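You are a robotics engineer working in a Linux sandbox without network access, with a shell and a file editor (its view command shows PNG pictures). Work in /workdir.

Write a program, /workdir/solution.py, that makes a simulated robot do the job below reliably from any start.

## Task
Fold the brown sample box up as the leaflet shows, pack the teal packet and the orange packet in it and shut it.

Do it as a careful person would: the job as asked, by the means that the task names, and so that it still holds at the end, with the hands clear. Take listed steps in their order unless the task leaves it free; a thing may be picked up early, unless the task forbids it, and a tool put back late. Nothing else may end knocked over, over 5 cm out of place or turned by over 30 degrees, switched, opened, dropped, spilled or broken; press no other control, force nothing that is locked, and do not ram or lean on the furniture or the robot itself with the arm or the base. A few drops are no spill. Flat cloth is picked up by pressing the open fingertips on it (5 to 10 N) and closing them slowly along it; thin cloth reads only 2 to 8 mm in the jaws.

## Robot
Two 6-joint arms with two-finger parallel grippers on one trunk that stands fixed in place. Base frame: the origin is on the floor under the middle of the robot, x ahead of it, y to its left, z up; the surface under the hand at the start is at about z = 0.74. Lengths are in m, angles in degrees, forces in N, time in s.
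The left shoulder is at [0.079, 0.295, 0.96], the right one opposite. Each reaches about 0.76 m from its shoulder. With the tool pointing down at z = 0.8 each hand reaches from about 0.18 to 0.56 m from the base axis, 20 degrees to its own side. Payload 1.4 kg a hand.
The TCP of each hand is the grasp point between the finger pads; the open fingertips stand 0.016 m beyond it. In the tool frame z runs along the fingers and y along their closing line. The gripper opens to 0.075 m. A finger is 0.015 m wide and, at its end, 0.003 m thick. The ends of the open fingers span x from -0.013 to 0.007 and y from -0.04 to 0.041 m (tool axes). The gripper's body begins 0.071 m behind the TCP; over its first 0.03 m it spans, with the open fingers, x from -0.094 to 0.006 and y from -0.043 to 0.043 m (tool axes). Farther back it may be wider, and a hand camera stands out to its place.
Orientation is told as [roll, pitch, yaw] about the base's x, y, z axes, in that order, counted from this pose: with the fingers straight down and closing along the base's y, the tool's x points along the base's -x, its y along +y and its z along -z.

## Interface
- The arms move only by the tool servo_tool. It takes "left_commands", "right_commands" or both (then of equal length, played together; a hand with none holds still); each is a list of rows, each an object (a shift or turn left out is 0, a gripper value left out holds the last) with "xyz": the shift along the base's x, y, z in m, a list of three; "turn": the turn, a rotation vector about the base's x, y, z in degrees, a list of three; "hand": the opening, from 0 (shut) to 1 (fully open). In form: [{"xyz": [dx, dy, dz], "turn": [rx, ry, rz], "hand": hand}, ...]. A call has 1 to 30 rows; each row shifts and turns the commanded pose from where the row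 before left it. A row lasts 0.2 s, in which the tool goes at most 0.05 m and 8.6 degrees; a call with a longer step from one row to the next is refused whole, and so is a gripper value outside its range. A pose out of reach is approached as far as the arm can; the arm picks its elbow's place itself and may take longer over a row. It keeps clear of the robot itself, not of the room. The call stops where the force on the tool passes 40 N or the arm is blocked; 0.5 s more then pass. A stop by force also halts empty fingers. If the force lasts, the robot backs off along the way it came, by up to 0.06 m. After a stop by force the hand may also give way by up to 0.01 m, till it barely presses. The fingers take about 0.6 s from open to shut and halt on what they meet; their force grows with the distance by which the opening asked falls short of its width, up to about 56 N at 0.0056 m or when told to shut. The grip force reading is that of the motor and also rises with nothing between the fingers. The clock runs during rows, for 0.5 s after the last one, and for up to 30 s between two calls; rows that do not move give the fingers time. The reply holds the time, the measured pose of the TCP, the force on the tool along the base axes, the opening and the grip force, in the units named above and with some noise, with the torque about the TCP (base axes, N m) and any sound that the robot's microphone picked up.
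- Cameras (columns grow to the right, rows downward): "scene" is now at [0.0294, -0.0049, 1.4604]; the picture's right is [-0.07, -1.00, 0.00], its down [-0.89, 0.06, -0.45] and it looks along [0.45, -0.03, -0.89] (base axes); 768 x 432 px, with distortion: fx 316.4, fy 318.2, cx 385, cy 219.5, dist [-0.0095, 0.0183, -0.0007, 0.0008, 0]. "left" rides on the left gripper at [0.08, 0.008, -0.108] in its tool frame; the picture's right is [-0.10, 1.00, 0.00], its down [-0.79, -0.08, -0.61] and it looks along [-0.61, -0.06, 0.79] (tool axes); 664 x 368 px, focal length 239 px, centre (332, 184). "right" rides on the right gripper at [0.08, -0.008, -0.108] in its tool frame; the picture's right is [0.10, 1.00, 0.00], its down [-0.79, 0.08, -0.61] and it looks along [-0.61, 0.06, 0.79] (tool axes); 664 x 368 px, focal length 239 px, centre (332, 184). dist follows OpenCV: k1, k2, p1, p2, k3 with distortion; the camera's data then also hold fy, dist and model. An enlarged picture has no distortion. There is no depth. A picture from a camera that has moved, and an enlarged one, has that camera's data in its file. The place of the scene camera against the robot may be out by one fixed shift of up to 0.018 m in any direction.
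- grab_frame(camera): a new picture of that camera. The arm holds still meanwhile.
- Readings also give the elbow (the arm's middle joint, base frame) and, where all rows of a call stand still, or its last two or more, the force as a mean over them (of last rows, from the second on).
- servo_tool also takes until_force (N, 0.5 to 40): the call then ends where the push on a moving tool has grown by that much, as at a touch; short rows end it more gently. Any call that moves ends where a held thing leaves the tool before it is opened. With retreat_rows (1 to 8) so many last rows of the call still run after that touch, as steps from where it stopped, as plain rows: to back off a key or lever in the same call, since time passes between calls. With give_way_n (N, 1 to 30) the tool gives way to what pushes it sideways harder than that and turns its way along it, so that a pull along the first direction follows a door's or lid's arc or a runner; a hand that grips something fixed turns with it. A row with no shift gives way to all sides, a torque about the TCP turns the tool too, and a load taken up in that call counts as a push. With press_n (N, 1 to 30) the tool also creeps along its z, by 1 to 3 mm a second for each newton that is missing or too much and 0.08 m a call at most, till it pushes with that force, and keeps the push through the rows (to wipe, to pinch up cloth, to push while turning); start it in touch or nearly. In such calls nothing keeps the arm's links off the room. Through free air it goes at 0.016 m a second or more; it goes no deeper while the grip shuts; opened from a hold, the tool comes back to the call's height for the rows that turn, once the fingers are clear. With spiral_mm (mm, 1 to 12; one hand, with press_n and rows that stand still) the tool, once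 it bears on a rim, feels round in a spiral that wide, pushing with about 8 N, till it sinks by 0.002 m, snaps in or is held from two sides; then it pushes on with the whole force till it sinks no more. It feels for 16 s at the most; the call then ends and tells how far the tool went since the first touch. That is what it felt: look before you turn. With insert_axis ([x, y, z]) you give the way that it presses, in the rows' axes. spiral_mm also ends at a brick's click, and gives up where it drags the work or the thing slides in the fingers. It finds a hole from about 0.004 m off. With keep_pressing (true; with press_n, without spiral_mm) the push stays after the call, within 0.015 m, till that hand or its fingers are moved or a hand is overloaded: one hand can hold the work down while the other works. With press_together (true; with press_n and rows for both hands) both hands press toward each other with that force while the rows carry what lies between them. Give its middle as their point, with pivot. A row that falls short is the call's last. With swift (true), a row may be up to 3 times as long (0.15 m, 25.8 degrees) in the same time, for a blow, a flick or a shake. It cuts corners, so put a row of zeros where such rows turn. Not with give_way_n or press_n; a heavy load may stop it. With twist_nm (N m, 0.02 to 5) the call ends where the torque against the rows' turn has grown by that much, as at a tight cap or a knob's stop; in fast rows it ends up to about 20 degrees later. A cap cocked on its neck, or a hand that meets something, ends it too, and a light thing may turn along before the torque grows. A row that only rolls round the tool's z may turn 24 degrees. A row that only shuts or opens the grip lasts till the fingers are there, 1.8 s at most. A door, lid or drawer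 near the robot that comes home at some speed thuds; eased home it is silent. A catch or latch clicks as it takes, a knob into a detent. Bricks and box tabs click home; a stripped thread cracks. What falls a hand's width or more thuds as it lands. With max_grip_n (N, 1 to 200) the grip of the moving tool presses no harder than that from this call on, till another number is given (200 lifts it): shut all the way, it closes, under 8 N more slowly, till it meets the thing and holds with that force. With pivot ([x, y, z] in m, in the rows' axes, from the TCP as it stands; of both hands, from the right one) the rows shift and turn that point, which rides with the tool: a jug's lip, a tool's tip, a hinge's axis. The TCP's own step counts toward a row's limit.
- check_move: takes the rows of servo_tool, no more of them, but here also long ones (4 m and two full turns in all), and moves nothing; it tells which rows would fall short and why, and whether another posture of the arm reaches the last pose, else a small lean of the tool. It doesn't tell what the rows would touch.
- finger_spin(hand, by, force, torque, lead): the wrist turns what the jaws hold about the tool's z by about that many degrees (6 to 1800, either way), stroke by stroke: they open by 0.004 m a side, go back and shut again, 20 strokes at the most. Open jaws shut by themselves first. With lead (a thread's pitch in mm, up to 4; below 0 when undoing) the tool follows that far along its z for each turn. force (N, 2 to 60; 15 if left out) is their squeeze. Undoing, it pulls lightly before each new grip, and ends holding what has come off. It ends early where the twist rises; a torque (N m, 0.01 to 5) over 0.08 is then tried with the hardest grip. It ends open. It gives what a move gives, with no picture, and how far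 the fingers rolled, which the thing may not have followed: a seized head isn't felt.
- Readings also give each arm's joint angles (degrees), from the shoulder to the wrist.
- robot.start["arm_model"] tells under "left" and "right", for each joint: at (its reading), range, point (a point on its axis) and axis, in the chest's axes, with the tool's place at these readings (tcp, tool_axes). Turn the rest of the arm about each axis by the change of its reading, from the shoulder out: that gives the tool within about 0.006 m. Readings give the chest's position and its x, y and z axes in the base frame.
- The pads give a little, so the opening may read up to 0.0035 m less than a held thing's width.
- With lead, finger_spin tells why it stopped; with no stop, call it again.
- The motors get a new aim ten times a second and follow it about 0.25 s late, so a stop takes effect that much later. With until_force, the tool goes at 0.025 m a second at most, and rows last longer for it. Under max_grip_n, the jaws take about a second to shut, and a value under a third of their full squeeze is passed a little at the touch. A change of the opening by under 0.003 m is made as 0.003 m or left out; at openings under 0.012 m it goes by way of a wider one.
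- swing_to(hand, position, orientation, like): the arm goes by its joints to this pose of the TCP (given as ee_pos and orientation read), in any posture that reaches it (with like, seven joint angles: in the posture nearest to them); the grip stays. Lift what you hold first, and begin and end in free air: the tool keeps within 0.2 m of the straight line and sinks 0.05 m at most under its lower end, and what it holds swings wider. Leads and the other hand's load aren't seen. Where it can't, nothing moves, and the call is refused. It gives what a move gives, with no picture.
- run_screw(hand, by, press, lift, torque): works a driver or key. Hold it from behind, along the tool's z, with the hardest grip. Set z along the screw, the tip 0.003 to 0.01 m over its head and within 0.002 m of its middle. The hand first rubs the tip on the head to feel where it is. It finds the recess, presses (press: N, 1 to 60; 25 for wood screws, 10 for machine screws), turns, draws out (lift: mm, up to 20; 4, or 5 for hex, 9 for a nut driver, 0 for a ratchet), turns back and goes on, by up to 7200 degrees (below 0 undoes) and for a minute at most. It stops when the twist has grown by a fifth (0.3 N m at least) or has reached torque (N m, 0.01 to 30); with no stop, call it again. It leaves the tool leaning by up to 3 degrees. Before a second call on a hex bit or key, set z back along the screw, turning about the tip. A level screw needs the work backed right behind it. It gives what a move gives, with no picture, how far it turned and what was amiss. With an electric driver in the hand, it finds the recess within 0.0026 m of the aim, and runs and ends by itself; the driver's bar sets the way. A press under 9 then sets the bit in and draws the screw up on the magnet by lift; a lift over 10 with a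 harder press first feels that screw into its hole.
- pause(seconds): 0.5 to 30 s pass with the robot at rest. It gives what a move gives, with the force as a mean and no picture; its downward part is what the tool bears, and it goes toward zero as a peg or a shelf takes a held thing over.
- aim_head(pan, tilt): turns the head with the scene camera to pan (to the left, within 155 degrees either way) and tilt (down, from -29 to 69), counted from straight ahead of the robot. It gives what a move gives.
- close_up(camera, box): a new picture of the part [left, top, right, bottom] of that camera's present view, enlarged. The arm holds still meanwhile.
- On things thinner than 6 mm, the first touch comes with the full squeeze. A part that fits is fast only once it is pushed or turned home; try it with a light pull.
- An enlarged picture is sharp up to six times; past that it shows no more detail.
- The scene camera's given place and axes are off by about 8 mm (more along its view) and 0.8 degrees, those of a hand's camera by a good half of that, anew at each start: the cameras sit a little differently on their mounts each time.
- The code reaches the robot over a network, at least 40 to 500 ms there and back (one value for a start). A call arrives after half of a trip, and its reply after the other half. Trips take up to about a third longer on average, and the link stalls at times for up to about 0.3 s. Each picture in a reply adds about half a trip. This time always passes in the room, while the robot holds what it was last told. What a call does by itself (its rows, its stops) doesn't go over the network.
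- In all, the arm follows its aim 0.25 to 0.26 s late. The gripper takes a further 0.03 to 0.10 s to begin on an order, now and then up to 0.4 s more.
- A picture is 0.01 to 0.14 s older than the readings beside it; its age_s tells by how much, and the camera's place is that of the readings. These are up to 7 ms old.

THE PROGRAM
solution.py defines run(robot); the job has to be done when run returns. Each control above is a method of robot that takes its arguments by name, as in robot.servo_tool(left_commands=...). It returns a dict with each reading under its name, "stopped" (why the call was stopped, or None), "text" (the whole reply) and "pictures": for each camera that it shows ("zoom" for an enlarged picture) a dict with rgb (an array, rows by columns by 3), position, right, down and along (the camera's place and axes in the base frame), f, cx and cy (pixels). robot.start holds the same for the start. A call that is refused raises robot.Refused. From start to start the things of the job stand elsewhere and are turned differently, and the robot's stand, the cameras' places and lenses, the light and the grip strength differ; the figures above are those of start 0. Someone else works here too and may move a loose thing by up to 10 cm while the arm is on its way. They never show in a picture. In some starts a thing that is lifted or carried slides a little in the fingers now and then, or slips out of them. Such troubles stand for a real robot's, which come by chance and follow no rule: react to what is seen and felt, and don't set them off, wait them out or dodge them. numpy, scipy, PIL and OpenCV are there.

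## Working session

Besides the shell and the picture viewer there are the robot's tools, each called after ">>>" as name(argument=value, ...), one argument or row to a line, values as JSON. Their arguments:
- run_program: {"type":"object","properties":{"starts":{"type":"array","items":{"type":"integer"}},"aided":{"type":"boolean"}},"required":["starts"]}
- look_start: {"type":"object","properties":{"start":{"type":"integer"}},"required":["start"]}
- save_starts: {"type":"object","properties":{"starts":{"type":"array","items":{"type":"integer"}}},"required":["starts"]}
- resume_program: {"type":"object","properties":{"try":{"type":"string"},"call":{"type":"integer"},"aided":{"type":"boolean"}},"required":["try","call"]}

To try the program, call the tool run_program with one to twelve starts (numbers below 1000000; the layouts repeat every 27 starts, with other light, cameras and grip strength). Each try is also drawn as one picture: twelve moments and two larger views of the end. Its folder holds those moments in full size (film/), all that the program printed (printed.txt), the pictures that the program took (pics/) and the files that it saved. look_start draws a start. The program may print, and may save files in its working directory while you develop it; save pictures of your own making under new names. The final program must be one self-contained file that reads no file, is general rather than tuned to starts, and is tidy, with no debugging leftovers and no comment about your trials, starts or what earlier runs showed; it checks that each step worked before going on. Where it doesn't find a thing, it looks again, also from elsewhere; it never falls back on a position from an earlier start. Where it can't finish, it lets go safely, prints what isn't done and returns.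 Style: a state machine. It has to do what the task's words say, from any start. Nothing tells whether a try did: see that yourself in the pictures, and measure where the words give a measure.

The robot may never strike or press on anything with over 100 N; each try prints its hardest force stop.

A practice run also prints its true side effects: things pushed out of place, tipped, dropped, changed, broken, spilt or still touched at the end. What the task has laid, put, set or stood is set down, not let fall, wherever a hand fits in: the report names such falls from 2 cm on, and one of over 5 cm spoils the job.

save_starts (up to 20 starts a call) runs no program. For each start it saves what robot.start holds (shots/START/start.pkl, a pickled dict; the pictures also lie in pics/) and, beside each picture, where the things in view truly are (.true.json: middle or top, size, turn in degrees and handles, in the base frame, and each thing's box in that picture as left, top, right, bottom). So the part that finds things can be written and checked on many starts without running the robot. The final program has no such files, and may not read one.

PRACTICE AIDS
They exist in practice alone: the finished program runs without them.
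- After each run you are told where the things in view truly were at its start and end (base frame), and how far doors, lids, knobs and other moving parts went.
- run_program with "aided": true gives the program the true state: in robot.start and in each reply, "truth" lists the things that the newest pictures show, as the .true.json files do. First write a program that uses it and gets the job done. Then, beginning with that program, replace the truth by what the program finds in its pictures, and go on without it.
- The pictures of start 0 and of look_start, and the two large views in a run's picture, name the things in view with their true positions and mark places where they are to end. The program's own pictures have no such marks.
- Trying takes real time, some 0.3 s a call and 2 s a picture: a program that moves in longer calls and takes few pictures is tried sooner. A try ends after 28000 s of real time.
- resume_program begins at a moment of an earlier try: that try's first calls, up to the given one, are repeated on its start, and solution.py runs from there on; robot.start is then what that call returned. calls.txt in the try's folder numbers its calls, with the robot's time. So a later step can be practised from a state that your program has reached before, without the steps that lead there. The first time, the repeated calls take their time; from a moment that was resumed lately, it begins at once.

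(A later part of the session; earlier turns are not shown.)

```bash
cd /workdir && for s in 094_start73 094_start77; do echo "=== $s"; grep -v -E "hist|insist" runs/$s/log.txt | awk '/=== .* square_side/{f=1} /=== .* lock_front/{print;exit} f' | cut -c1-165 | tail -62; done
```

```text
=== 094_start73
=== 140 t=243 real=312 square_side (374,-100) yaw -97.0 s+=44 s-=48
 [140] pinch right side+ (33, 0, -20, 1)
 [145] look m=0.47/457 moved 0,0 err 6.4 7.6 1.0 r[1,1,2]
 [156] held 60 (373,-99) yaw -96.9 s+=143 fe+=-14 be+=-15 s-=48
 [164] look m=0.45/547 moved 1,0 err 6.4 7.9 1.2 s+=85/86 r[1,1,2]
=== 164 t=348 real=451 square_side (374,-100) yaw -96.9 s+=86 s-=48
 [164] carry to [ 0.38  -0.101] -105
 [164] pinch right side+ (23, 0, 0, 1)
 [169] look m=0.49/409 moved 0,0 err 6.5 7.7 1.3 r[1,0,1]
 [179] look m=0.47/407 moved 5,0 err 6.3 7.7 0.9 r[-1,,1,,0]
 [179] pinch left side- (33, 0, 40, -1)
 [184] look m=0.48/502 moved 0,0 err 6.0 7.9 0.9 l[,0,,0,-1] r[2,3,2]
 [192] held 60 (375,-110) yaw -106.8 tilt 2 s+=85 s-=142 fe-=-12 be-=-12 f=2 b=-2
 [200] look m=0.48/519 moved 3,1 err 6.4 8.1 0.8 s-=84/85 l[-2,-1,,0] r[0,0,0]
=== 200 t=465 real=601 turn_ear (370,-106) yaw -106.4 s+=85 s-=85
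 [200] pinch right back ear+ (48, -3, -90, 1)
 [205] look m=0.49/350 moved 0,0 err 6.6 8.1 0.9 r[1,2,1]
 [216] held 15 (361,-105) yaw -108.0 tilt 2 s+=90 be+=154 s-=85 f=2
 [225] look m=0.49/540 moved 4,1 err 6.4 7.9 1.0 be+=91/92 r[1,1,2]
=== 225 t=528 real=689 turn_ear (366,-105) yaw -105.8 s+=86 be+=92 s-=85
 [225] carry to [ 0.38  -0.101] -135
 [225] pinch right side+ (23, 0, 0, 1)
 [230] look m=0.50/391 moved 0,0 err 6.5 8.0 1.1 r[0,0,2]
 [244] look m=0.46/358 moved 6,0 err 6.5 8.1 1.2 r[-1,,0,,0]
 [244] pinch right front ear- (48, -3, -60, -1)
 [249] look m=0.43/244 moved 1,0 err 6.2 7.6 1.1 r[-2,-2,-4]
 [259] held 15 (427,-99) yaw -110.0 tilt 2 s+=85 be+=92 s-=92 fe-=127 b=2
 [267] look m=0.49/540 moved 10,4 err 6.6 8.4 1.0 fe-=76/76 r[2,0,2]
=== 267 t=607 real=797 turn_ear (385,-101) yaw -131.3 s+=85 be+=92 s-=85 fe-=76
 [267] pinch right front ear+ (48, 3, 105, -1)
 [273] look m=0.48/226 moved 0,0 err 6.6 8.1 1.1 r[,1,,1,-1]
 [282] held 15 (397,-107) yaw -136.8 tilt 3 s+=89 fe+=148 be+=92 s-=81 fe-=76 b=3
 [291] look m=0.45/522 moved 7,3 err 6.8 8.3 0.9 fe+=90/88 r[0,1,2]
=== 291 t=670 real=885 turn_ear (382,-107) yaw -134.6 s+=86 fe+=88 be+=92 s-=81 fe-=76
 [291] carry to [ 0.38  -0.101] -165
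 [291] pinch right side+ (23, 0, 0, 1)
 [296] look m=0.48/375 moved 0,0 err 7.0 8.1 1.1 r[0,0,2]
 [309] look m=0.43/355 moved 7,0 err 6.6 8.2 1.0 r[-2,,0,,0]
 [309] pinch right back ear- (48, 3, 60, 1)
 [315] look m=0.51/445 moved 0,0 err 6.8 8.3 1.0 r[2,4,4]
 [327] held 15 (389,-103) yaw -160.4 tilt 2 s+=86 fe+=88 be+=92 s-=92 fe-=75 be-=158 f=2
 [335] look m=0.49/529 moved 4,1 err 6.7 8.1 0.9 be-=91/92 r[0,2,1]
=== 335 t=749 real=1002 raise_front (380,-102) yaw -167.0 s+=86 fe+=88 be+=92 s-=85 fe-=75 be-=92
 [335] carry to [ 0.38  -0.141] -165
 [335] pinch right side+ (23, 0, 0, 1)
 [340] look m=0.44/355 moved 0,0 err 6.7 7.9 0.8 r[-2,,0,,1]
 [350] look m=0.42/377 moved 3,0 err 7.4 8.2 0.7 r[0,1,1]
 [350] pinch right side+ (23, 25, 45, -1)
 [356] look m=0.52/330 moved 0,0 err 7.4 8.2 0.8 r[1,2,2]
 [361] held 10 (363,-94) yaw -169.1 tilt 89 s+=84 fe+=89 be+=92 s-=78 fe-=89 be-=92 f=89
 [367] look m=0.56/359 moved 1,1 err 7.3 9.3 0.8 f=50/49 r[1,1,0]
=== 367 t=810 real=1100 lock_front (375,-149) yaw -167.1 s+=86 fe+=87 be+=92 s-=78 fe-=77 be-=92 f=49
=== 094_start77
 [250] pinch left back ear- (48, 3, 105, -1)
 [255] look m=0.44/376 moved 1,0 err 4.2 8.8 1.6 be+=16/42 l[,0,,0,-1] r[1,1,1]
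 [265] held 15 (348,-208) yaw -53.8 tilt 4 s+=85 be+=42 s-=89 be-=146 f=2
 [273] look m=0.43/495 moved 9,3 err 4.0 8.7 1.8 be+=16/42 be-=86/88 l[,2,,1,-2] r[1,0,1]
=== 273 t=573 real=768 turn_ear (347,-199) yaw -50.8 s+=85 be+=42 s-=86 be-=88
 [273] carry to [ 0.42  -0.059] -60
 [273] pinch right side+ (23, 0, 0, 1)
 [278] look m=0.47/456 moved 0,0 err 4.1 8.6 1.8 be+=16/42 r[,1,-2,,0]
 [291] look m=0.45/441 moved 3,0 err 0.6 10.6 1.6 be+=16/42 r[-2,,2,-2]
 [291] pinch left front ear- (45, -3, -90, 1)
 [297] look m=0.43/199 moved 1,0 err -0.4 10.3 1.6 be+=16/42 l[,1,,0,-2]
 [306] held 15 (420,-72) yaw -62.0 tilt 3 s+=84 be+=42 s-=89 fe-=153 be-=87 b=3
 [314] look m=0.43/497 moved 3,2 err 0.3 10.9 1.6 be+=16/42 fe-=92/92 l[,0,,0,-1]
=== 314 t=659 real=880 turn_ear (416,-70) yaw -63.3 s+=84 be+=42 s-=86 fe-=92 be-=87
 [314] carry to [ 0.42  -0.059] -120
 [314] pinch right side+ (23, 0, 0, 1)
 [318] look m=0.45/673 moved 0,0 err 0.4 10.6 1.7 be+=16/42 l[0,0,0] r[-1,-3,-1]
 [329] look m=0.45/645 moved 7,0 err 0.4 11.4 1.6 be+=16/42 l[,0,,0,-1] r[-1,,2,,2]
 [329] pinch right back ear+ (48, -3, -90, 1)
 [334] look m=0.45/360 moved 0,0 err 0.2 11.3 1.6 be+=16/42 r[-1,,1,,0]
   ?? settle right left 4.3mm 0.9deg [ 0.   0.1 -1.   1.3  0.7  0.2] elbow 65.0
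TROUBLE [346] turn_ear: the right fingers did not close on the back ear+ ['prepare', 'grasp', 'take', 'take']
     l err [-0.1 -0.3 -2.6] [-0.4 -0.1 -0.1] w 0.075 F [-0.3, -1.0, 1.5]
     r err [ 10.7  -6.7 -23.5] [-1.8 -1.8 -1.5] w 0.0 F [3.4, 0.1, 20.1]
turn_ear: the right fingers did not close on the back ear+
=== 346 t=699 real=933 recover (421,-67) yaw -122.0 tilt 1 s+=68 be+=42 s-=86 fe-=91 be-=87 w+=2
 [358] look m=0.45/677 moved 1,0 err 1.6 10.7 1.8 be+=16/42 l[,1,,1,-2] r[,1,-1,-2]
=== 358 t=718 real=958 turn_ear (414,-95) yaw -126.8 s+=68 be+=42 s-=85 fe-=91 be-=87 b=2
 [358] pinch right front ear+ (45, 3, 90, -1)
   !! 361 servo_tool ["right OOR: row 7 (row 7: the arm would meet the robot's body; short by 0.007 m and 6.0 degrees)"]
TROUBLE [361] turn_ear: a move led out of reach ['prepare', 'grasp', 'take', 'take', 'travel', 'new', 'drive', 'play', 'after_shortfall']
     l err [-1.   0.6 -2.1] [-0.1  0.2 -0.2] w 0.075 F [-0.6, -0.8, 3.1]
     r err [0. 0. 0.] [0. 0. 0.] w 0.0403 F [1.1, 0.8, -1.5]
turn_ear: a move led out of reach
=== 361 t=734 real=970 recover (414,-95) yaw -126.8 s+=68 be+=42 s-=85 fe-=91 be-=87 b=2
   !! 363 servo_tool ['stopped in row 2 (right hand): the force on the tool passed its limit ']
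TROUBLE [364] recover: a move was cut short (stopped in row 2 (right hand): the force on the tool passed its limit at 40 N (the readings are from after the stop); th
     l err [-1.1  0.7 -3.2] [-0.3  0.3 -0.2] w 0.075 F [-0.3, -2.7, 0.7]
     r err [0. 0. 0.] [0. 0. 0.] w 0.0343 F [0.6, 0.2, 1.6]
recover: a move was cut short (stopped in row 2 (right hand): the force on the tool passed its limit at 40 N (the readings are from after the stop); the commanded po
=== 364 t=736 real=973 recover (414,-95) yaw -126.8 s+=68 be+=42 s-=85 fe-=91 be-=87 b=2
 [373] look m=0.44/695 moved 0,0 err 1.6 10.9 1.9 be+=16/42 l[,2,,1,-1] r[,0,-1,-2]
=== 373 t=754 real=991 turn_ear (414,-95) yaw -126.8 s+=68 be+=42 s-=85 fe-=91 be-=87 b=2
 [373] pinch right front ear+ (45, 3, 90, -1)
 [379] look m=0.45/249 moved 1,0 err 2.2 11.0 1.7 be+=16/42 r[,2,,1,-1]
 [391] held 15 (427,-117) yaw -140.7 tilt 2 s+=91 fe+=139 be+=42 s-=85 fe-=91 be-=87 b=2
 [399] look m=0.51/484 moved 23,9 err 2.6 11.2 1.7 fe+=82/83 be+=16/42 r[,1,,0,-3]
=== 399 t=817 real=1092 turn_ear (417,-118) yaw -136.3 s+=85 fe+=83 be+=42 s-=85 fe-=91 be-=87 b=2
 [399] pinch right back ear+ (48, -3, -90, 1)
 [404] look m=0.45/361 moved 0,0 err 2.4 11.1 1.6 s+=89/85 be+=18/42 r[,0,-1,-2]
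 [411] held 15 (430,-111) yaw -144.5 tilt 3 s+=87 fe+=82 be+=161 s-=85 fe-=91 be-=87 f=3 b=3
 [419] look m=0.52/522 moved 14,11 err 2.9 11.4 1.5 be+=97/97 r[,1,,1,-4]
=== 419 t=866 real=1177 raise_front (430,-122) yaw -147.4 s+=85 fe+=82 be+=97 s-=85 fe-=91 be-=87 b=3
 [419] carry to [ 0.38  -0.139] -165
 [419] pinch right side+ (23, 0, 0, 1)
 [424] look m=0.49/391 moved 0,0 err 2.9 11.6 1.5 s+=89/85 r[,0,-1,,0]
 [437] look m=0.48/376 moved 6,0 err 3.3 10.2 1.6 r[-1,-1,,1]
 [437] pinch right side+ (23, 25, 45, -1)
 [443] look m=0.56/328 moved 0,0 err 3.4 10.3 1.6 r[2,1,0]
 [453] held 10 (371,-93) yaw -169.1 tilt 88 s+=85 fe+=89 be+=96 s-=85 fe-=90 be-=87 f=88 b=4
 [459] look m=0.60/345 moved 2,0 err 3.5 10.0 1.8 f=48/48 b=0/4 r[1,0,0]
=== 459 t=934 real=1279 lock_front (383,-144) yaw -167.2 s+=85 fe+=83 be+=96 s-=85 fe-=90 be-=87 f=48 b=4
```

```bash
cd /workdir && ls && wc -l src/*.py && cat src/i_job.py
```

```text
dev
last.sh
mont.py
p.sh
pics
runs
shots
solution.py
src
src_v1
src_v2
src_v3
src_v4
src_v5
start0
   106 src/a_head.py
   239 src/b_arm.py
   152 src/c_model.py
   284 src/d_vision.py
   174 src/e_find.py
   306 src/f_rig.py
   179 src/g_plan.py
   330 src/h_work.py
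   815 src/i_job.py
  2585 total


# ---------------------------------------------------------------- the job

SAG = 12
DOUBLE_WALL = 9.5 * MM
FOLDED_FRONT = {"front": 90, "top": 82, "inner": 98, **dict.fromkeys(SIDES + EARS, 90)}
SQUARE_WING = 87
FLUSH = 4.5
TUCKING_GAPE = 25
FLATTENING = [(47, 50), (45, 15), (21, 17), (3, 25), (-8, 24), (-16, 21), (-22, 16), (-25, 10)]
GRIP_DEPTH = 11
PACKET_GRIP = 8
PACKET_GRIPS = [turn(ACROSS, lean) @ axes(-UP, flip * ACROSS) for lean, flip in ((15, -1), (0, 1), (27, -1))]
SETTING_DOWN = [(22, 80), (22, 40), (32, 30), (28, 19.5 - GRIP_DEPTH)]
LID_ASTRAY = {"back": 30, "lid": 30, "flap": 60}
MOST_TRIES = {"decide": 200, "recover": 30}


def setting_down(half, arm, R):
    """The stroke that puts a packet into one half of the box, with a finger sliding down close to the side wall."""
    return Stroke(arm, [(half * x, 5, z, 0, 54) for x, z in SETTING_DOWN], R)


class Job(Bench):
    """The state machine. Each state does one step, looks at the result and returns the next state."""

    def __init__(self, robot):
        super().__init__(robot)
        self.tries = Counter()
        self.calibrated = False
        self.pressed = False
        self.order = list(COLOURS)
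        self.laid = set()

    def survey(self):
        for arm in self.rig.arms:
            self.rig.swing(arm, PARKED * [arm.side, 1, 1, 1, 1, arm.side])
        for pan, tilt in ((0, 58), (-20, 52), (20, 52)):
            self.rig.call("aim_head", pan=pan, tilt=tilt)
            self.overview = self.rig.view("scene")
            fit = self.spot(Carton.lying(0.4, 0.0, 0.0), {})
            if fit.match > 0.2:
                self.carton = fit.carton
                self.take_stock()
                return self.calibrate
        raise Trouble("the blank is not to be seen")

    def spot(self, carton, doubt):
        """The best fit of a carton folded like this one, anywhere in the overview."""
        guesses = brown_guesses(carton, self.overview)
        view = self.close_view(np.vstack([guess.corners() for guess in guesses]))
        return max((measured(guess, [view], doubt) for guess in guesses), key=lambda fit: fit.evidence)

    def take_stock(self):
        """Find the table's edges, the packets and the other things in the overview."""
        self.corner = table_corner(self.overview, self.carton)
        view = self.close_view(TABLE_TOP)
        found = {colour: find_packet(view, colour) or find_packet(self.overview, colour) for colour in COLOURS}
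        self.packets = {colour: pose for colour, pose in found.items() if pose}
        known = [self.carton.corners([name]) for name in NAMES] + [p(PACKET_CORNERS) for p in self.packets.values()]
        self.things = other_things(self.overview, self.corner, known)

    def calibrate(self):
        calibration = Calibration(self.rig, self.carton)
        before = self.close_view(self.carton.corners())
        calibration.sight(before, (8, 6, 4, 3, 2, 1.5))
        for arm in self.rig.arms:
            obstacles = self.obstacles(arm).plus(self.carton.dots() + 0.02 * UP)
            options = [joints for far in (0.25, 0.33) for y in (-40, 30, 90)
                       for joints in self.lookouts(arm, self.carton.at(0, y), obstacles, 0.025, 40, far)]
            chosen = options[:1]
            while len(chosen) < 9:
                chosen.append(max(options, key=lambda q: min(np.linalg.norm((q - c)[3:] * [1, 1, 0.6]) for c in chosen)))
            for joints in sorted(chosen, key=lambda q: q[5]):
                self.travel(arm, joints, WIDE, obstacles)
                calibration.sight(self.rig.view(arm.name), (28, 20, 14, 10, 7, 5, 3, 2, 1.5))
                calibration.solve()
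            self.park(arm)
        for view in list(calibration.sightings):
            calibration.sight(view, (8, 6, 4, 3, 2, 1.5))
        calibration.solve()
        self.carton = calibration.carton
        before.place(self.rig.camera_of(before))
        then, now = (measured(self.carton, [view], {}).carton for view in (before, self.close_view(self.carton.corners())))
        if np.abs(then.corners() - now.corners()).max() > 5 * MM:
            raise Trouble("the blank was moved meanwhile")
        self.overview = self.rig.view("scene")
        self.take_stock()
        self.calibrated = True
        return self.decide

    def lacking(self):
        """The states whose work is still to be done, in the leaflet's order."""
        angles = self.carton.angles

        def least(names):
            return min(angles[name] for name in names)

        standing = not self.locked and angles["front"] > 75
        tucked = self.carton.gape < 16 and angles["flap"] > 72
        work = [(self.lay_flat, self.carton.tilt > 10),
                (self.first_side, angles[self.right_side()] < 30 and abs(abs(self.carton.yaw) - 90) < 50),
                (self.turn_round, angles["side+"] < 30),
                (self.second_side, angles["side-"] < 30),
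                (self.square_side, least(SIDES) < 79 and max(angles[name] for name in EARS) < 30),
                (self.turn_ear, not self.locked and least(EARS) < 76),
                (self.raise_front, angles["front"] < 30),
                (self.press_front, standing and self.tries["press_front"] < 2 * self.tries["lock_front"]),
                (self.lock_front, not self.locked),
                (self.raise_back, angles["back"] < 25),
                (self.raise_wing, least(WINGS) < 35),
                (self.square_wing, not tucked and least(WINGS) < SQUARE_WING),
                (self.bend_flap, angles["flap"] < 35),
                (self.bend_lid, angles["lid"] < 26),
                (self.reseat, set(self.packed) - self.laid),
                (self.pack, len(self.packed) < len(COLOURS)),
                (self.shut, not tucked),
                (self.press_home, not self.pressed or self.carton.gape > FLUSH)]
        return [state for state, lacks in work if lacks]

    def decide(self):
        return [*self.lacking(), self.finish][0]

    def lay_flat(self):
        """Set the carton, which has tipped over a crease, back on its base."""
        walls = [self.wall_pinches(arm, name) for arm in self.rig.arms for name in SIDES]
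        plan = [self.carton, self.carton.resting(False)]
        options = max(walls, key=lambda options: best_pinch(options, plan, self.surroundings(), self.carton)[1])
        self.lead(options[0].arm, self.grasp(options, plan)[-1], press=0)
        self.let_go(options[0].arm)
        self.look()
        return self.decide

    def right_side(self):
        return "side+" if self.carton.yaw < 0 else "side-"

    def first_side(self):
        """Slide the side that faces right over the table's edge, where it can be pinched, and raise it."""
        name = self.right_side()
        options = pinches(self.right, name, [23], [0, -20, 20, -35, 35], range(-60, 31, 10))

        def best(carton):
            plans = [[carton.bent({name: first}), carton.bent({name: 50}), carton.moved(Pose([0, 0.03, 0])).bent({name: 100})]
                     for first in (12, 22)]
            return easiest(plans, lambda plan, _: best_pinch(options, plan, self.surroundings(), carton, 0.9)[1], 0.9)

        plan, score = best(self.carton)
        if score > 0.7:
            self.overbend(self.right, self.grasp(options, plan), 100, 0)
            return self.decide
        x, y, _ = self.carton.pose.p
        shifts = [np.array([np.clip(x, 0.39, 0.42) - x, self.corner[1] + inside * MM - y, 0]) for inside in range(85, 45, -5)]
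        shift = feasible(easiest(shifts, lambda shift, _: best(self.carton.moved(Pose(shift)))[1], 0.9), "pinch a side")
        far = -20 if name == "side+" else 20
        self.drag([self.right], [(far, y, 1.5) for y in (30, 0, -30)], shift - [0, 6 * MM, 0])
        return self.decide

    def turn_round(self):
        """Turn a blank whose lid points at the robot, by the side that stands."""
        if self.carton.angles["side-"] < 70:
            return self.square_side
        if self.carton.yaw > 0:
            self.carry(Carton.lying(0.44, self.corner[1] + 0.14, 175))
        self.carry(Carton.lying(0.41, self.corner[1] + 0.07, -100))
        return self.decide

    def second_side(self):
        """Tip the blank by its right side, so that the left hand can pinch the other side."""
        if self.carton.angles["side+"] < 45:
            return self.square_side
        holds = pinches(self.right, "side+", [23], [0], SQUARE_FIRST)
        grips = pinches(self.left, "side-", [23], [0, -20, 20], range(-30, 61, 10))

        def tipping(carton):
            return [carton, carton.pitched(262, 18).bent({"side+": carton.angles["side+"] - SAG})]

        def raising(tipped):
            flat = tipped.pitched(262, -tipped.tilt).laid()
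            return [tipped.bent({"side-": 15}), flat.bent({"side-": 50}), flat.bent({"side-": 100})]

        def rate(carton):
            plan = tipping(carton)
            score = best_pinch(grips, raising(plan[-1]), self.surroundings(), plan[-1], 0.9)[1]
            score = min(score, (carton.at(0, 250)[1] - self.corner[1]) / 0.02)
            return min(score, best_pinch(holds, plan, self.surroundings(), carton, 0.9)[1]) if score > 0 else score

        self.arrange(rate, yaws=range(-120, -59, 10))
        self.lead(self.right, *self.grasp(holds, tipping(self.carton))[1:], press=0)
        self.stand_by(self.left)
        self.look(**{"side+": 4})
        plan = self.grasp(grips, raising(self.carton))
        self.let_go(self.right)
        self.park(self.right)
        self.overbend(self.left, plan, 100, 0)
        self.look(**{"side+": 6})
        return self.decide

    def square_side(self):
        def way(arm, name):
            return (pinches(arm, name, [23, 28, 33], [0], sorted(range(-60, 61, 10), key=abs)),
                    lambda carton: [carton, carton.bent({name: 139})])

        ways = [way(arm, name) for arm in (self.right, self.left) for name in SIDES if 30 <= self.carton.angles[name] < 79]
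        self.overbend(*self.prepare(ways), 143, 60)
        return self.decide

    def turn_ear(self):
        """Turn in an ear, bearing on the far end of its side so that the blank stays put."""
        def way(arm, name):
            down, end = (1 if name in ("front ear+", "back ear-") else -1), (1 if "back" in name else -1)

            def plan_for(carton):
                upright = carton.bent({PANELS[name].parent: 89})
                return [upright] + [c.pitched(58 * end, -5 * end) for c in (upright, upright.bent({name: 149}))]

            return pinches(arm, name, [45, 48], [3 * down], down * np.array([90, 75, 105, 60])), plan_for

        ways = [way(arm, name) for name in EARS if self.carton.angles[name] < 76 for arm in (self.right, self.left)]
        self.overbend(*self.prepare(ways), 153, 15, 5 * MM)
        return self.decide

    def roll(self, name, rest):
        """Fold a wall up by rolling the carton over that crease and back, so that the table does the bending."""
        y = PANELS[name].pivot[1] / MM

        def plan_for(carton):
            return [carton.pitched(y, np.sign(y) * a).bent({name: max(a, carton.angles[name])})
                    for a in 88 - np.abs(steps(-88, 88, 11))]

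        arm, plan = self.prepare([(self.wall_pinches(arm, side), plan_for)
                                  for arm in (self.right, self.left) for side in SIDES])
        self.unsure = {name: 40}
        self.lead(arm, *plan[1:9], press=6 * MM)
        self.rig.wait(10)
        self.lead(arm, *plan[9:], press=2 * MM)
        self.carton = self.carton.bent({name: rest})
        self.let_go(arm)
        self.look(**{name: 12})
        return self.decide

    def raise_front(self):
        return self.roll("front", 49)

    def folding_keys(self):
        """The way (y, z, tilt, opening) by which the inner wall is brought up, over the ears and down.

        While it is straight, the back of the inner finger pushes it. Once it is bent, the outer finger raises the front.
        """
        now = Carton(Pose(), self.carton.angles)
        up = now.bent({"front": 90, "top": now.angles["top"] + 15})
        start, way = now.bent({"front": now.angles["front"] - 20}), []
        if now.angles["top"] + now.angles["inner"] < 60:
            for state in through([start, up, up.bent({"top": 92, "inner": 18})], 15):
                face, edge = (state.on("inner", 0, -116.5 - out, -2)[1:] / MM for out in (31, 45))
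                z = min(face[1], edge[1] - 17) if edge[0] < face[0] else face[1]
                way.append((min(face[0], edge[0] - 0.36 * (edge[1] - z)) - 25, z, 0, 46))
            way.insert(0, (min(way[0][0], now.on("inner", 0, -164.5)[1] / MM - 39), *way[0][1:]))
        else:
            for state, tilt in [(state, 35) for state in between(start, up)] + [(up, 22), (up, 10)]:
                way.append((*state.on("front", 0, -100, -2)[1:] / MM + 33 * toward(tilt)[:2], tilt, 66))
        y, z, tilt, opening = way[0]
        return [(*[y, z] + 40 * toward(90 + tilt)[:2], tilt, opening), *way, (-50, 27, 0, 46), (-47, 22, 0, 32), (-49, 14, 0, 26)]

    def wall_press(self, arm, joints, carton):
        """The other hand's easiest way onto the top of the front wall, beside the arm that pinches it."""
        edgewise = itertools.product([-58], (0, -20, -35), (45, 30, 60), (0, 180, 35, 215, -35, 145))
        flatwise = [(-58 + 8 * np.sign(across), across, along, spin)
                    for across in (-50, -60, 50, 60) for along in (0, 20, 35) for spin in (90, 270)]
        presses = [Press(self.rig.other(arm), [(end * 55, y, 51 + z, 0, 0) for z in (HOVER, -3)],
                         turn(ACROSS, across) @ turn(ALONG, end * along) @ axes(-UP, toward(spin)))
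                   for y, across, along, spin in [*edgewise, *flatwise] for end in (1, -1)]
        return best_helper(presses, arm, [joints], PINCHED, carton.pose, self.surroundings())

    def folding_team(self, carton):
        pushes = [push for x in (0, -22, 22)
                  for push in strokes(self.rig.arms, [(x, *key) for key in self.folding_keys()])]
        holds = pins(self.rig.arms, [(x, y, 1.5) for y in (95, 135, 175) for x in (0, -40, 40)
                                     if (carton.at(x, y)[:2] - self.corner).min() > 0.012])
        spared = carton.dots([name for name in NAMES if "front" not in name and name not in ("top", "inner")])

        def pressing(push):
            return self.wall_press(push.arm, push.arm.joints_for(push.on(carton.pose)[-1][0]), carton)[1]

        return best_team(pushes, holds, carton.pose, self.surroundings(), (spared, carton.dots()), pressing)

    def lock_front(self):
        """Fold the inner wall down and pinch it to the front wall, while the other hand presses its tabs home."""
< truncated lines 315-530 >
...      """Take the next packet to a free half of the box, which is first put where that is easy."""
        for colour in [colour for colour in COLOURS if colour not in self.packed]:
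            self.locate(colour)
        if not self.packets or set(self.packed) - self.laid:
            return self.decide
        colour, *later = sorted(self.packets, key=self.order.index)
        grips = {colour: self.grips_on(colour, packet) for colour, packet in self.packets.items()}
        if not grips[colour]:
            return self.draw_near
        half = self.free_half(colour)

        def best(carton, colour, half):
            return self.way_in(carton, [setting_down(half, *grip) for grip in grips[colour]],
                               lambda put: self.way_onto(colour, self.packets[colour], put.arm, put.R, carton)[2])

        def rate(carton):
            score = best(carton, colour, half)[1]
            for other in later:
                score = min(score, max(0.5, best(carton, other, -half)[1])) if score > 0.5 and grips[other] else score
            return min(score, max(0.5, self.closing_team(carton)[1])) if score > 0.5 else score

        if not self.arrange(rate, yaws=range(-210, 31, 15)):
            return self.draw_near
        put = best(self.carton, colour, half)[0]
        self.pick_up(colour, *self.way_onto(colour, self.packets[colour], put.arm, put.R, self.carton)[:2])
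        self.make_way(put.arm, put.sweep(self.carton.pose))
        self.bring(put.arm, put.on(self.carton.pose)[0][0])
        self.confirm()
        self.set_down(colour, put)
        return self.decide

    def free_half(self, colour):
        """The half of the box (1 or -1 along its x) that the other packet leaves to this one."""
        taken = [place[0] for other, place in self.packed.items() if other != colour]
        return -1 if sum(taken) > 0 else 1

    def pick_up(self, colour, stroke, frame):
        """Centre the hand over a packet on the table by its own camera, and lift it."""
        arm = stroke.arm
        self.begin(stroke, frame)
        for tolerance in (25 * MM, 6 * MM):
            seen = find_packet(self.rig.view(arm.name), colour)
            if not seen or np.linalg.norm(seen.p - frame.p) > tolerance:
                raise Trouble(f"the {colour} packet is not where it was")
            frame = min((seen @ Pose(R=turn(UP, half)) for half in (0, 180)), key=lambda pose: pose.apart(frame)[1])
            self.rig.follow(arm, [stroke.on(frame)[0][0]])
            self.rig.settle(arm)
        self.lift(colour, arm, stroke.on(frame)[1][0])

    def lift(self, colour, arm, grip):
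        """Go down round a packet till the fingertips touch what it lies on, rise a little, take it and raise it."""
        self.rig.follow(arm, [grip + -13 * MM * UP], 0.2)
        self.rig.follow(arm, [grip + (arm.pose.p[2] - grip.p[2] + 5 * MM) * UP], 0.2)
        self.rig.settle(arm, 2 * MM)
        self.held[arm] = True
        if not self.rig.hold(arm, PACKET_GRIP, PACKET[0], 5 * MM):
            raise Trouble(f"the fingers did not close on the {colour} packet")
        del self.held[arm]
        self.packets.pop(colour, None)
        self.packed.pop(colour, None)
        self.laid.discard(colour)
        self.load = arm, arm.pose
        self.withdraw(arm, 0.055 * UP)

    def bring(self, arm, pose):
        """Travel with a packet in the fingers."""
        obstacles = self.obstacles(arm)
        self.travel(arm, pose, None, obstacles.plus(*(obstacles.points + 0.025 * toward(way) for way in range(0, 360, 90))))
        if abs(arm.width - PACKET[0]) > 5 * MM:
            raise Trouble("the packet has left the fingers")

    def set_down(self, colour, put):
        """Lower a packet onto the base of the box, let go and see where it lies."""
        arm, (above, inside, beside, down) = put.arm, (pose for pose, _ in put.on(self.carton.pose))
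        for pose in (above, inside):
            self.rig.follow(arm, [pose], 0.3)
            self.rig.settle(arm, 1.5 * MM)
        self.rig.follow(arm, [beside, down + -4 * MM * UP], GENTLY)
        if arm.pose.p[2] - down.p[2] > PACKET[2] or abs(arm.width - PACKET[0]) > 5 * MM:
            raise Trouble(f"the {colour} packet was not brought down to the base")
        self.rig.grip(arm, arm.width + 7 * MM)
        self.load = None
        self.laid.add(colour)
        self.rig.follow(arm, [beside, inside, above], 0.3)
        self.look()
        self.locate(colour)

    def reseat(self):
        """Take up a packet that has dropped into the box, if the fingers fit round it, and set it down properly."""
        colour = min(set(self.packed) - self.laid)
        self.laid.add(colour)
        x, y, _ = self.packed[colour] / MM
        keys = [(np.clip(x, -25, 25), np.clip(y, 3, 12), z, 0, 60) for z in (80, 19.5 - GRIP_DEPTH)]
        take, score = self.way_in(self.carton, [Stroke(arm, keys, R) for R in PACKET_GRIPS for arm in self.rig.arms])
        if abs(x) < 32 and score > FEASIBLE:
            self.begin(take, self.carton.pose)
            self.confirm()
            (above, _), (grip, _) = take.on(self.carton.pose)
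            self.rig.follow(take.arm, [above])
            self.rig.settle(take.arm)
            half = self.free_half(colour) if len(self.packed) > 1 else math.copysign(1, x)
            self.lift(colour, take.arm, grip)
            self.set_down(colour, setting_down(half, take.arm, take.R))
        return self.decide

    def closing_keys(self, carton):
        """The keys of the hand that cups the lid and back wall, and of the one that stops the box and tucks the flap.

        The second hand's inner finger guides the flap like a shoehorn while its outer finger stops the front wall.
        """
        now = Carton(Pose(), carton.angles)
        back, lid, flap = (carton.angles[name] for name in ("back", "lid", "flap"))

        def cup(back, lid, out, tilt, off=(0, 0)):
            y, z = now.bent({"back": back, "lid": lid}).on("lid", 0, 109.6 + out, -3)[1:] / MM + off + 35 * toward(tilt)[:2]
            return 0, y, z, tilt, 70

        def horn(y, z, tilt):
            return 0, *([y, z] - 9.5 * toward(tilt)[:2]), tilt, 19

        def paddle(angle, off, tilt):
            return horn(*now.bent({"back": 87, "lid": 65, "flap": angle}).on("flap", 0, 262.3, -2)[1:] / MM + off, tilt)

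        stop, hold = (0, -67, 36, 48, 0), cup(89, 63, 58, -34)
        return [(cup(back, lid, 42, -55, (40, 20)), (0, -90, 46, 48, 0)),
                (cup(back, lid, 42, -55, (12, 0)), stop),
                (cup(52, lid + 7, 40, -52), stop),
                (cup(70, lid + 16, 40, -48), stop),
                (cup(90, 56, 42, -45), stop),
                (hold, stop),
                (hold, (0, -100, 46, 48, 0)),
                (hold, paddle(flap, (-22, -6), 0)),
                (hold, paddle(flap, (-8, -9), 0)),
                (hold, paddle(70, (-3, -8), 5)),
                (hold, paddle(90, (-3, -5), 15)),
                (hold, horn(-44, 60, 24)),
                (cup(89, 68, 62, -30), horn(-46, 57, 32)),
                (cup(89, 79, 62, -26), horn(-48, 56, 42)),
                (cup(89, 82, 62, -25), horn(-70, 79, 42)),
                (cup(89, 91, 62, -22), horn(-90, 80, 42)),
                (cup(89, 86, 60, -22, (15, 45)), horn(-95, 85, 42))]

    def closing_team(self, carton):
        cups, tucks = (strokes(self.rig.arms, keys) for keys in zip(*self.closing_keys(carton)))
        return best_team(cups, tucks, carton.pose, self.surroundings())

    def shut(self):
        """Bring the lid down with its wings inside, then tuck the flap in behind the front wall."""
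        cup, tuck = team = self.team_up(self.closing_team, yaws=range(-210, 31, 15))

        def go(stage, movers=team):
            self.rig.together({stroke.arm: stroke.on(self.carton.pose)[stage] for stroke in movers})
            self.rig.settle(movers[0].arm, 3 * MM)

        for stroke in team:
            self.begin(stroke, self.carton.pose)
        self.confirm()
        go(0)
        self.rig.settle(tuck.arm)
        self.unsure = LID_ASTRAY
        for stage in range(1, 6):
            go(stage)
        self.rig.wait(60)
        go(6, [tuck])
        self.carton = self.carton.bent({"back": 88, "lid": 60})
        press = np.zeros(3)
        for look in range(6):
            go(7, [tuck])
            self.watch_lid()
            if self.carton.gape > TUCKING_GAPE + 3:
                press = press - min(self.carton.gape - TUCKING_GAPE, 8) * MM * UP
                self.rig.follow(cup.arm, [cup.on(self.carton.pose)[7][0] + press], GENTLY)
            elif look:
                break
        if self.carton.gape > TUCKING_GAPE + 9:
            raise Trouble("the lid has not come down far enough")
        self.tuck_in(cup, tuck, press)
        go(16)
        self.held.clear()
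        self.pressed = False
        self.carton = self.carton.bent(SHUT)
        self.look(back=3, lid=10)
        if self.carton.gape > 16:
            self.unsure = LID_ASTRAY
            raise Trouble("the lid has sprung open")
        return self.decide

    def watch_lid(self, **doubt):
        self.look(back=5, lid=10, **doubt)
        self.unsure = {**LID_ASTRAY, **dict.fromkeys(WINGS, 8)}

    def tuck_in(self, cup, tuck, press):
        """Push the flap over the front wall and slide it down the finger, which leaves once the flap is seen inside."""
        def key(stroke, stage):
            return stroke.on(self.carton.pose)[stage][0]

        def check(lid, flap):
            self.carton = self.carton.bent({"lid": lid, "flap": flap})
            self.watch_lid(flap=20)
            if self.carton.gape > TUCKING_GAPE + 10:
                raise Trouble("the flap has caught on the finger")
            if self.carton.angles["flap"] - self.carton.gape < 30:
                raise Trouble("the flap does not hang down")

        inward = [self.carton.pose.R @ turn(ACROSS, 24) @ ALONG]
        self.rig.follow(tuck.arm, [key(tuck, stage) for stage in (8, 9, 10)], 0.25)
        push = self.rig.insist(tuck.arm, [key(tuck, 11)], inward)
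        check(self.carton.angles["lid"], 90)
        for stage, lid in ((12, 66), (13, 76), (13, 78), (13, 78)):
            press = self.rig.insist(cup.arm, [key(cup, stage)], [UP], 0.045, lead=press)
            push = self.rig.insist(tuck.arm, [key(tuck, stage)], inward, lead=push)
            check(lid, 105)
            if self.carton.gape < 16:
                break
        if self.carton.gape > 19:
            raise Trouble("the flap does not slide in")
        self.rig.drive({cup.arm: cup.arm.path_through([key(cup, 14) + press / 2], 0.04),
                        tuck.arm: tuck.arm.path_through([key(tuck, 14), key(tuck, 15)], 0.04)}, 0.25)
        self.rig.insist(cup.arm, [key(cup, 15)], [UP], 0.045, 1.5 * MM, press / 2)

    def press_home(self):
        """Press on the seam between lid and front wall, which stops the fingertips where the lid is flush."""
        keys = [(0, -51, 85, 0, 40), (0, -51, 62, 0, 40)]
        ways = [Stroke(arm, keys, turn(ACROSS, lean) @ axes(-UP, toward(spin)))
                for lean in (0, 10, -10) for arm in self.rig.arms for spin in (22, -22, 158, 202)]
        stroke = feasible(best_stroke(ways, self.carton.pose, self.surroundings()), "press the lid home")
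        self.begin(stroke, self.carton.pose)
        self.confirm()
        self.rig.follow(stroke.arm, [stroke.on(self.carton.pose)[0][0]])
        self.rig.settle(stroke.arm)
        self.rig.follow(stroke.arm, [stroke.arm.goal + -(36 * MM + LEAN_ON) * UP], GENTLY)
        self.let_go(stroke.arm)
        self.pressed = True
        self.carton = self.carton.bent({"lid": 180 - self.carton.angles["back"]})
        self.look(lid=5)
        return self.decide

    def finish(self):
        """With the hands clear, see that the box stays shut."""
        for arm in self.rig.arms:
            self.stand_by(arm)
        self.rig.wait(3)
        self.look(back=3, lid=6)
        for arm in self.rig.arms:
            self.park(arm)
        return self.decide if self.lacking() else None

    def free_hands(self):
        """Set down what is held, let go and take the hands away."""
        if self.load and abs(self.load[0].width - PACKET[0]) < 5 * MM:
            arm, place = self.load
            self.withdraw(arm, max(0.0, place.p[2] + 0.07 - arm.pose.p[2]) * UP)
            with suppress(Trouble):
                self.bring(arm, place + 0.04 * UP)
            self.withdraw(arm, (place.p[2] - 3 * MM - arm.pose.p[2]) * UP)
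            self.held[arm] = True
        self.load = None
        for arm, pinch in self.held.items():
            if isinstance(pinch, Pinch) and arm.width > MM and self.carton.tilt > 2:
                with suppress(Trouble):
                    self.lead(arm, self.carton.resting(False), press=0)
        for arm in sorted(self.held, key=lambda arm: bool(self.held[arm])):
            self.let_go(arm, opening=WIDE if arm.width > 6 * MM else AJAR)
            self.withdraw(arm, 0.05 * UP)
        for arm in sorted(self.rig.arms, key=lambda arm: -arm.pose.p[2]):
            self.park(arm)

    def recover(self):
        """After trouble: free the hands and see afresh how the carton lies."""
        if not self.calibrated:
            return self.survey
        self.free_hands()
        doubt = {**{name: 2 for name in (LID_PARTS if self.locked else HINGES) if self.carton.angles[name] > 20}, **self.unsure}
        self.overview = self.rig.view("scene")
        self.carton = max((self.spot(guess, doubt) for guess in self.postures()), key=lambda fit: fit.evidence).carton
        for arm in self.rig.arms:
            self.stand_by(arm)
        self.look(**doubt)
        if self.locked or self.carton.angles["front"] > 75:
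            self.carton = self.carton.bent(FOLDED_FRONT)
        return self.decide

    def give_up(self):
        with suppress(Trouble):
            self.free_hands()
        undone = [state.__name__.replace("_", " ") for state in self.lacking()] if self.calibrated else ["anything"]
        print("Not done:", ", ".join(undone or ["the last check"]))

    def step(self, state):
        """Run one state, unless it has been tried too often, and return the next."""
        name = state.__name__
        self.tries[name] += 1
        if self.tries[name] > MOST_TRIES.get(name, 12):
            return self.give_up()
        try:
            following = state()
        except (Trouble, ValueError) as trouble:
            print(f"{name}: {trouble}")
            for arm in self.rig.arms:
                arm.mishaps.append(arm.joints)
            return self.recover
        if name not in MOST_TRIES:
            for arm in self.rig.arms:
                arm.mishaps.clear()
        return following


def run(robot):
    job = Job(robot)
    state = job.survey
    while state:
        state = job.step(state)
```

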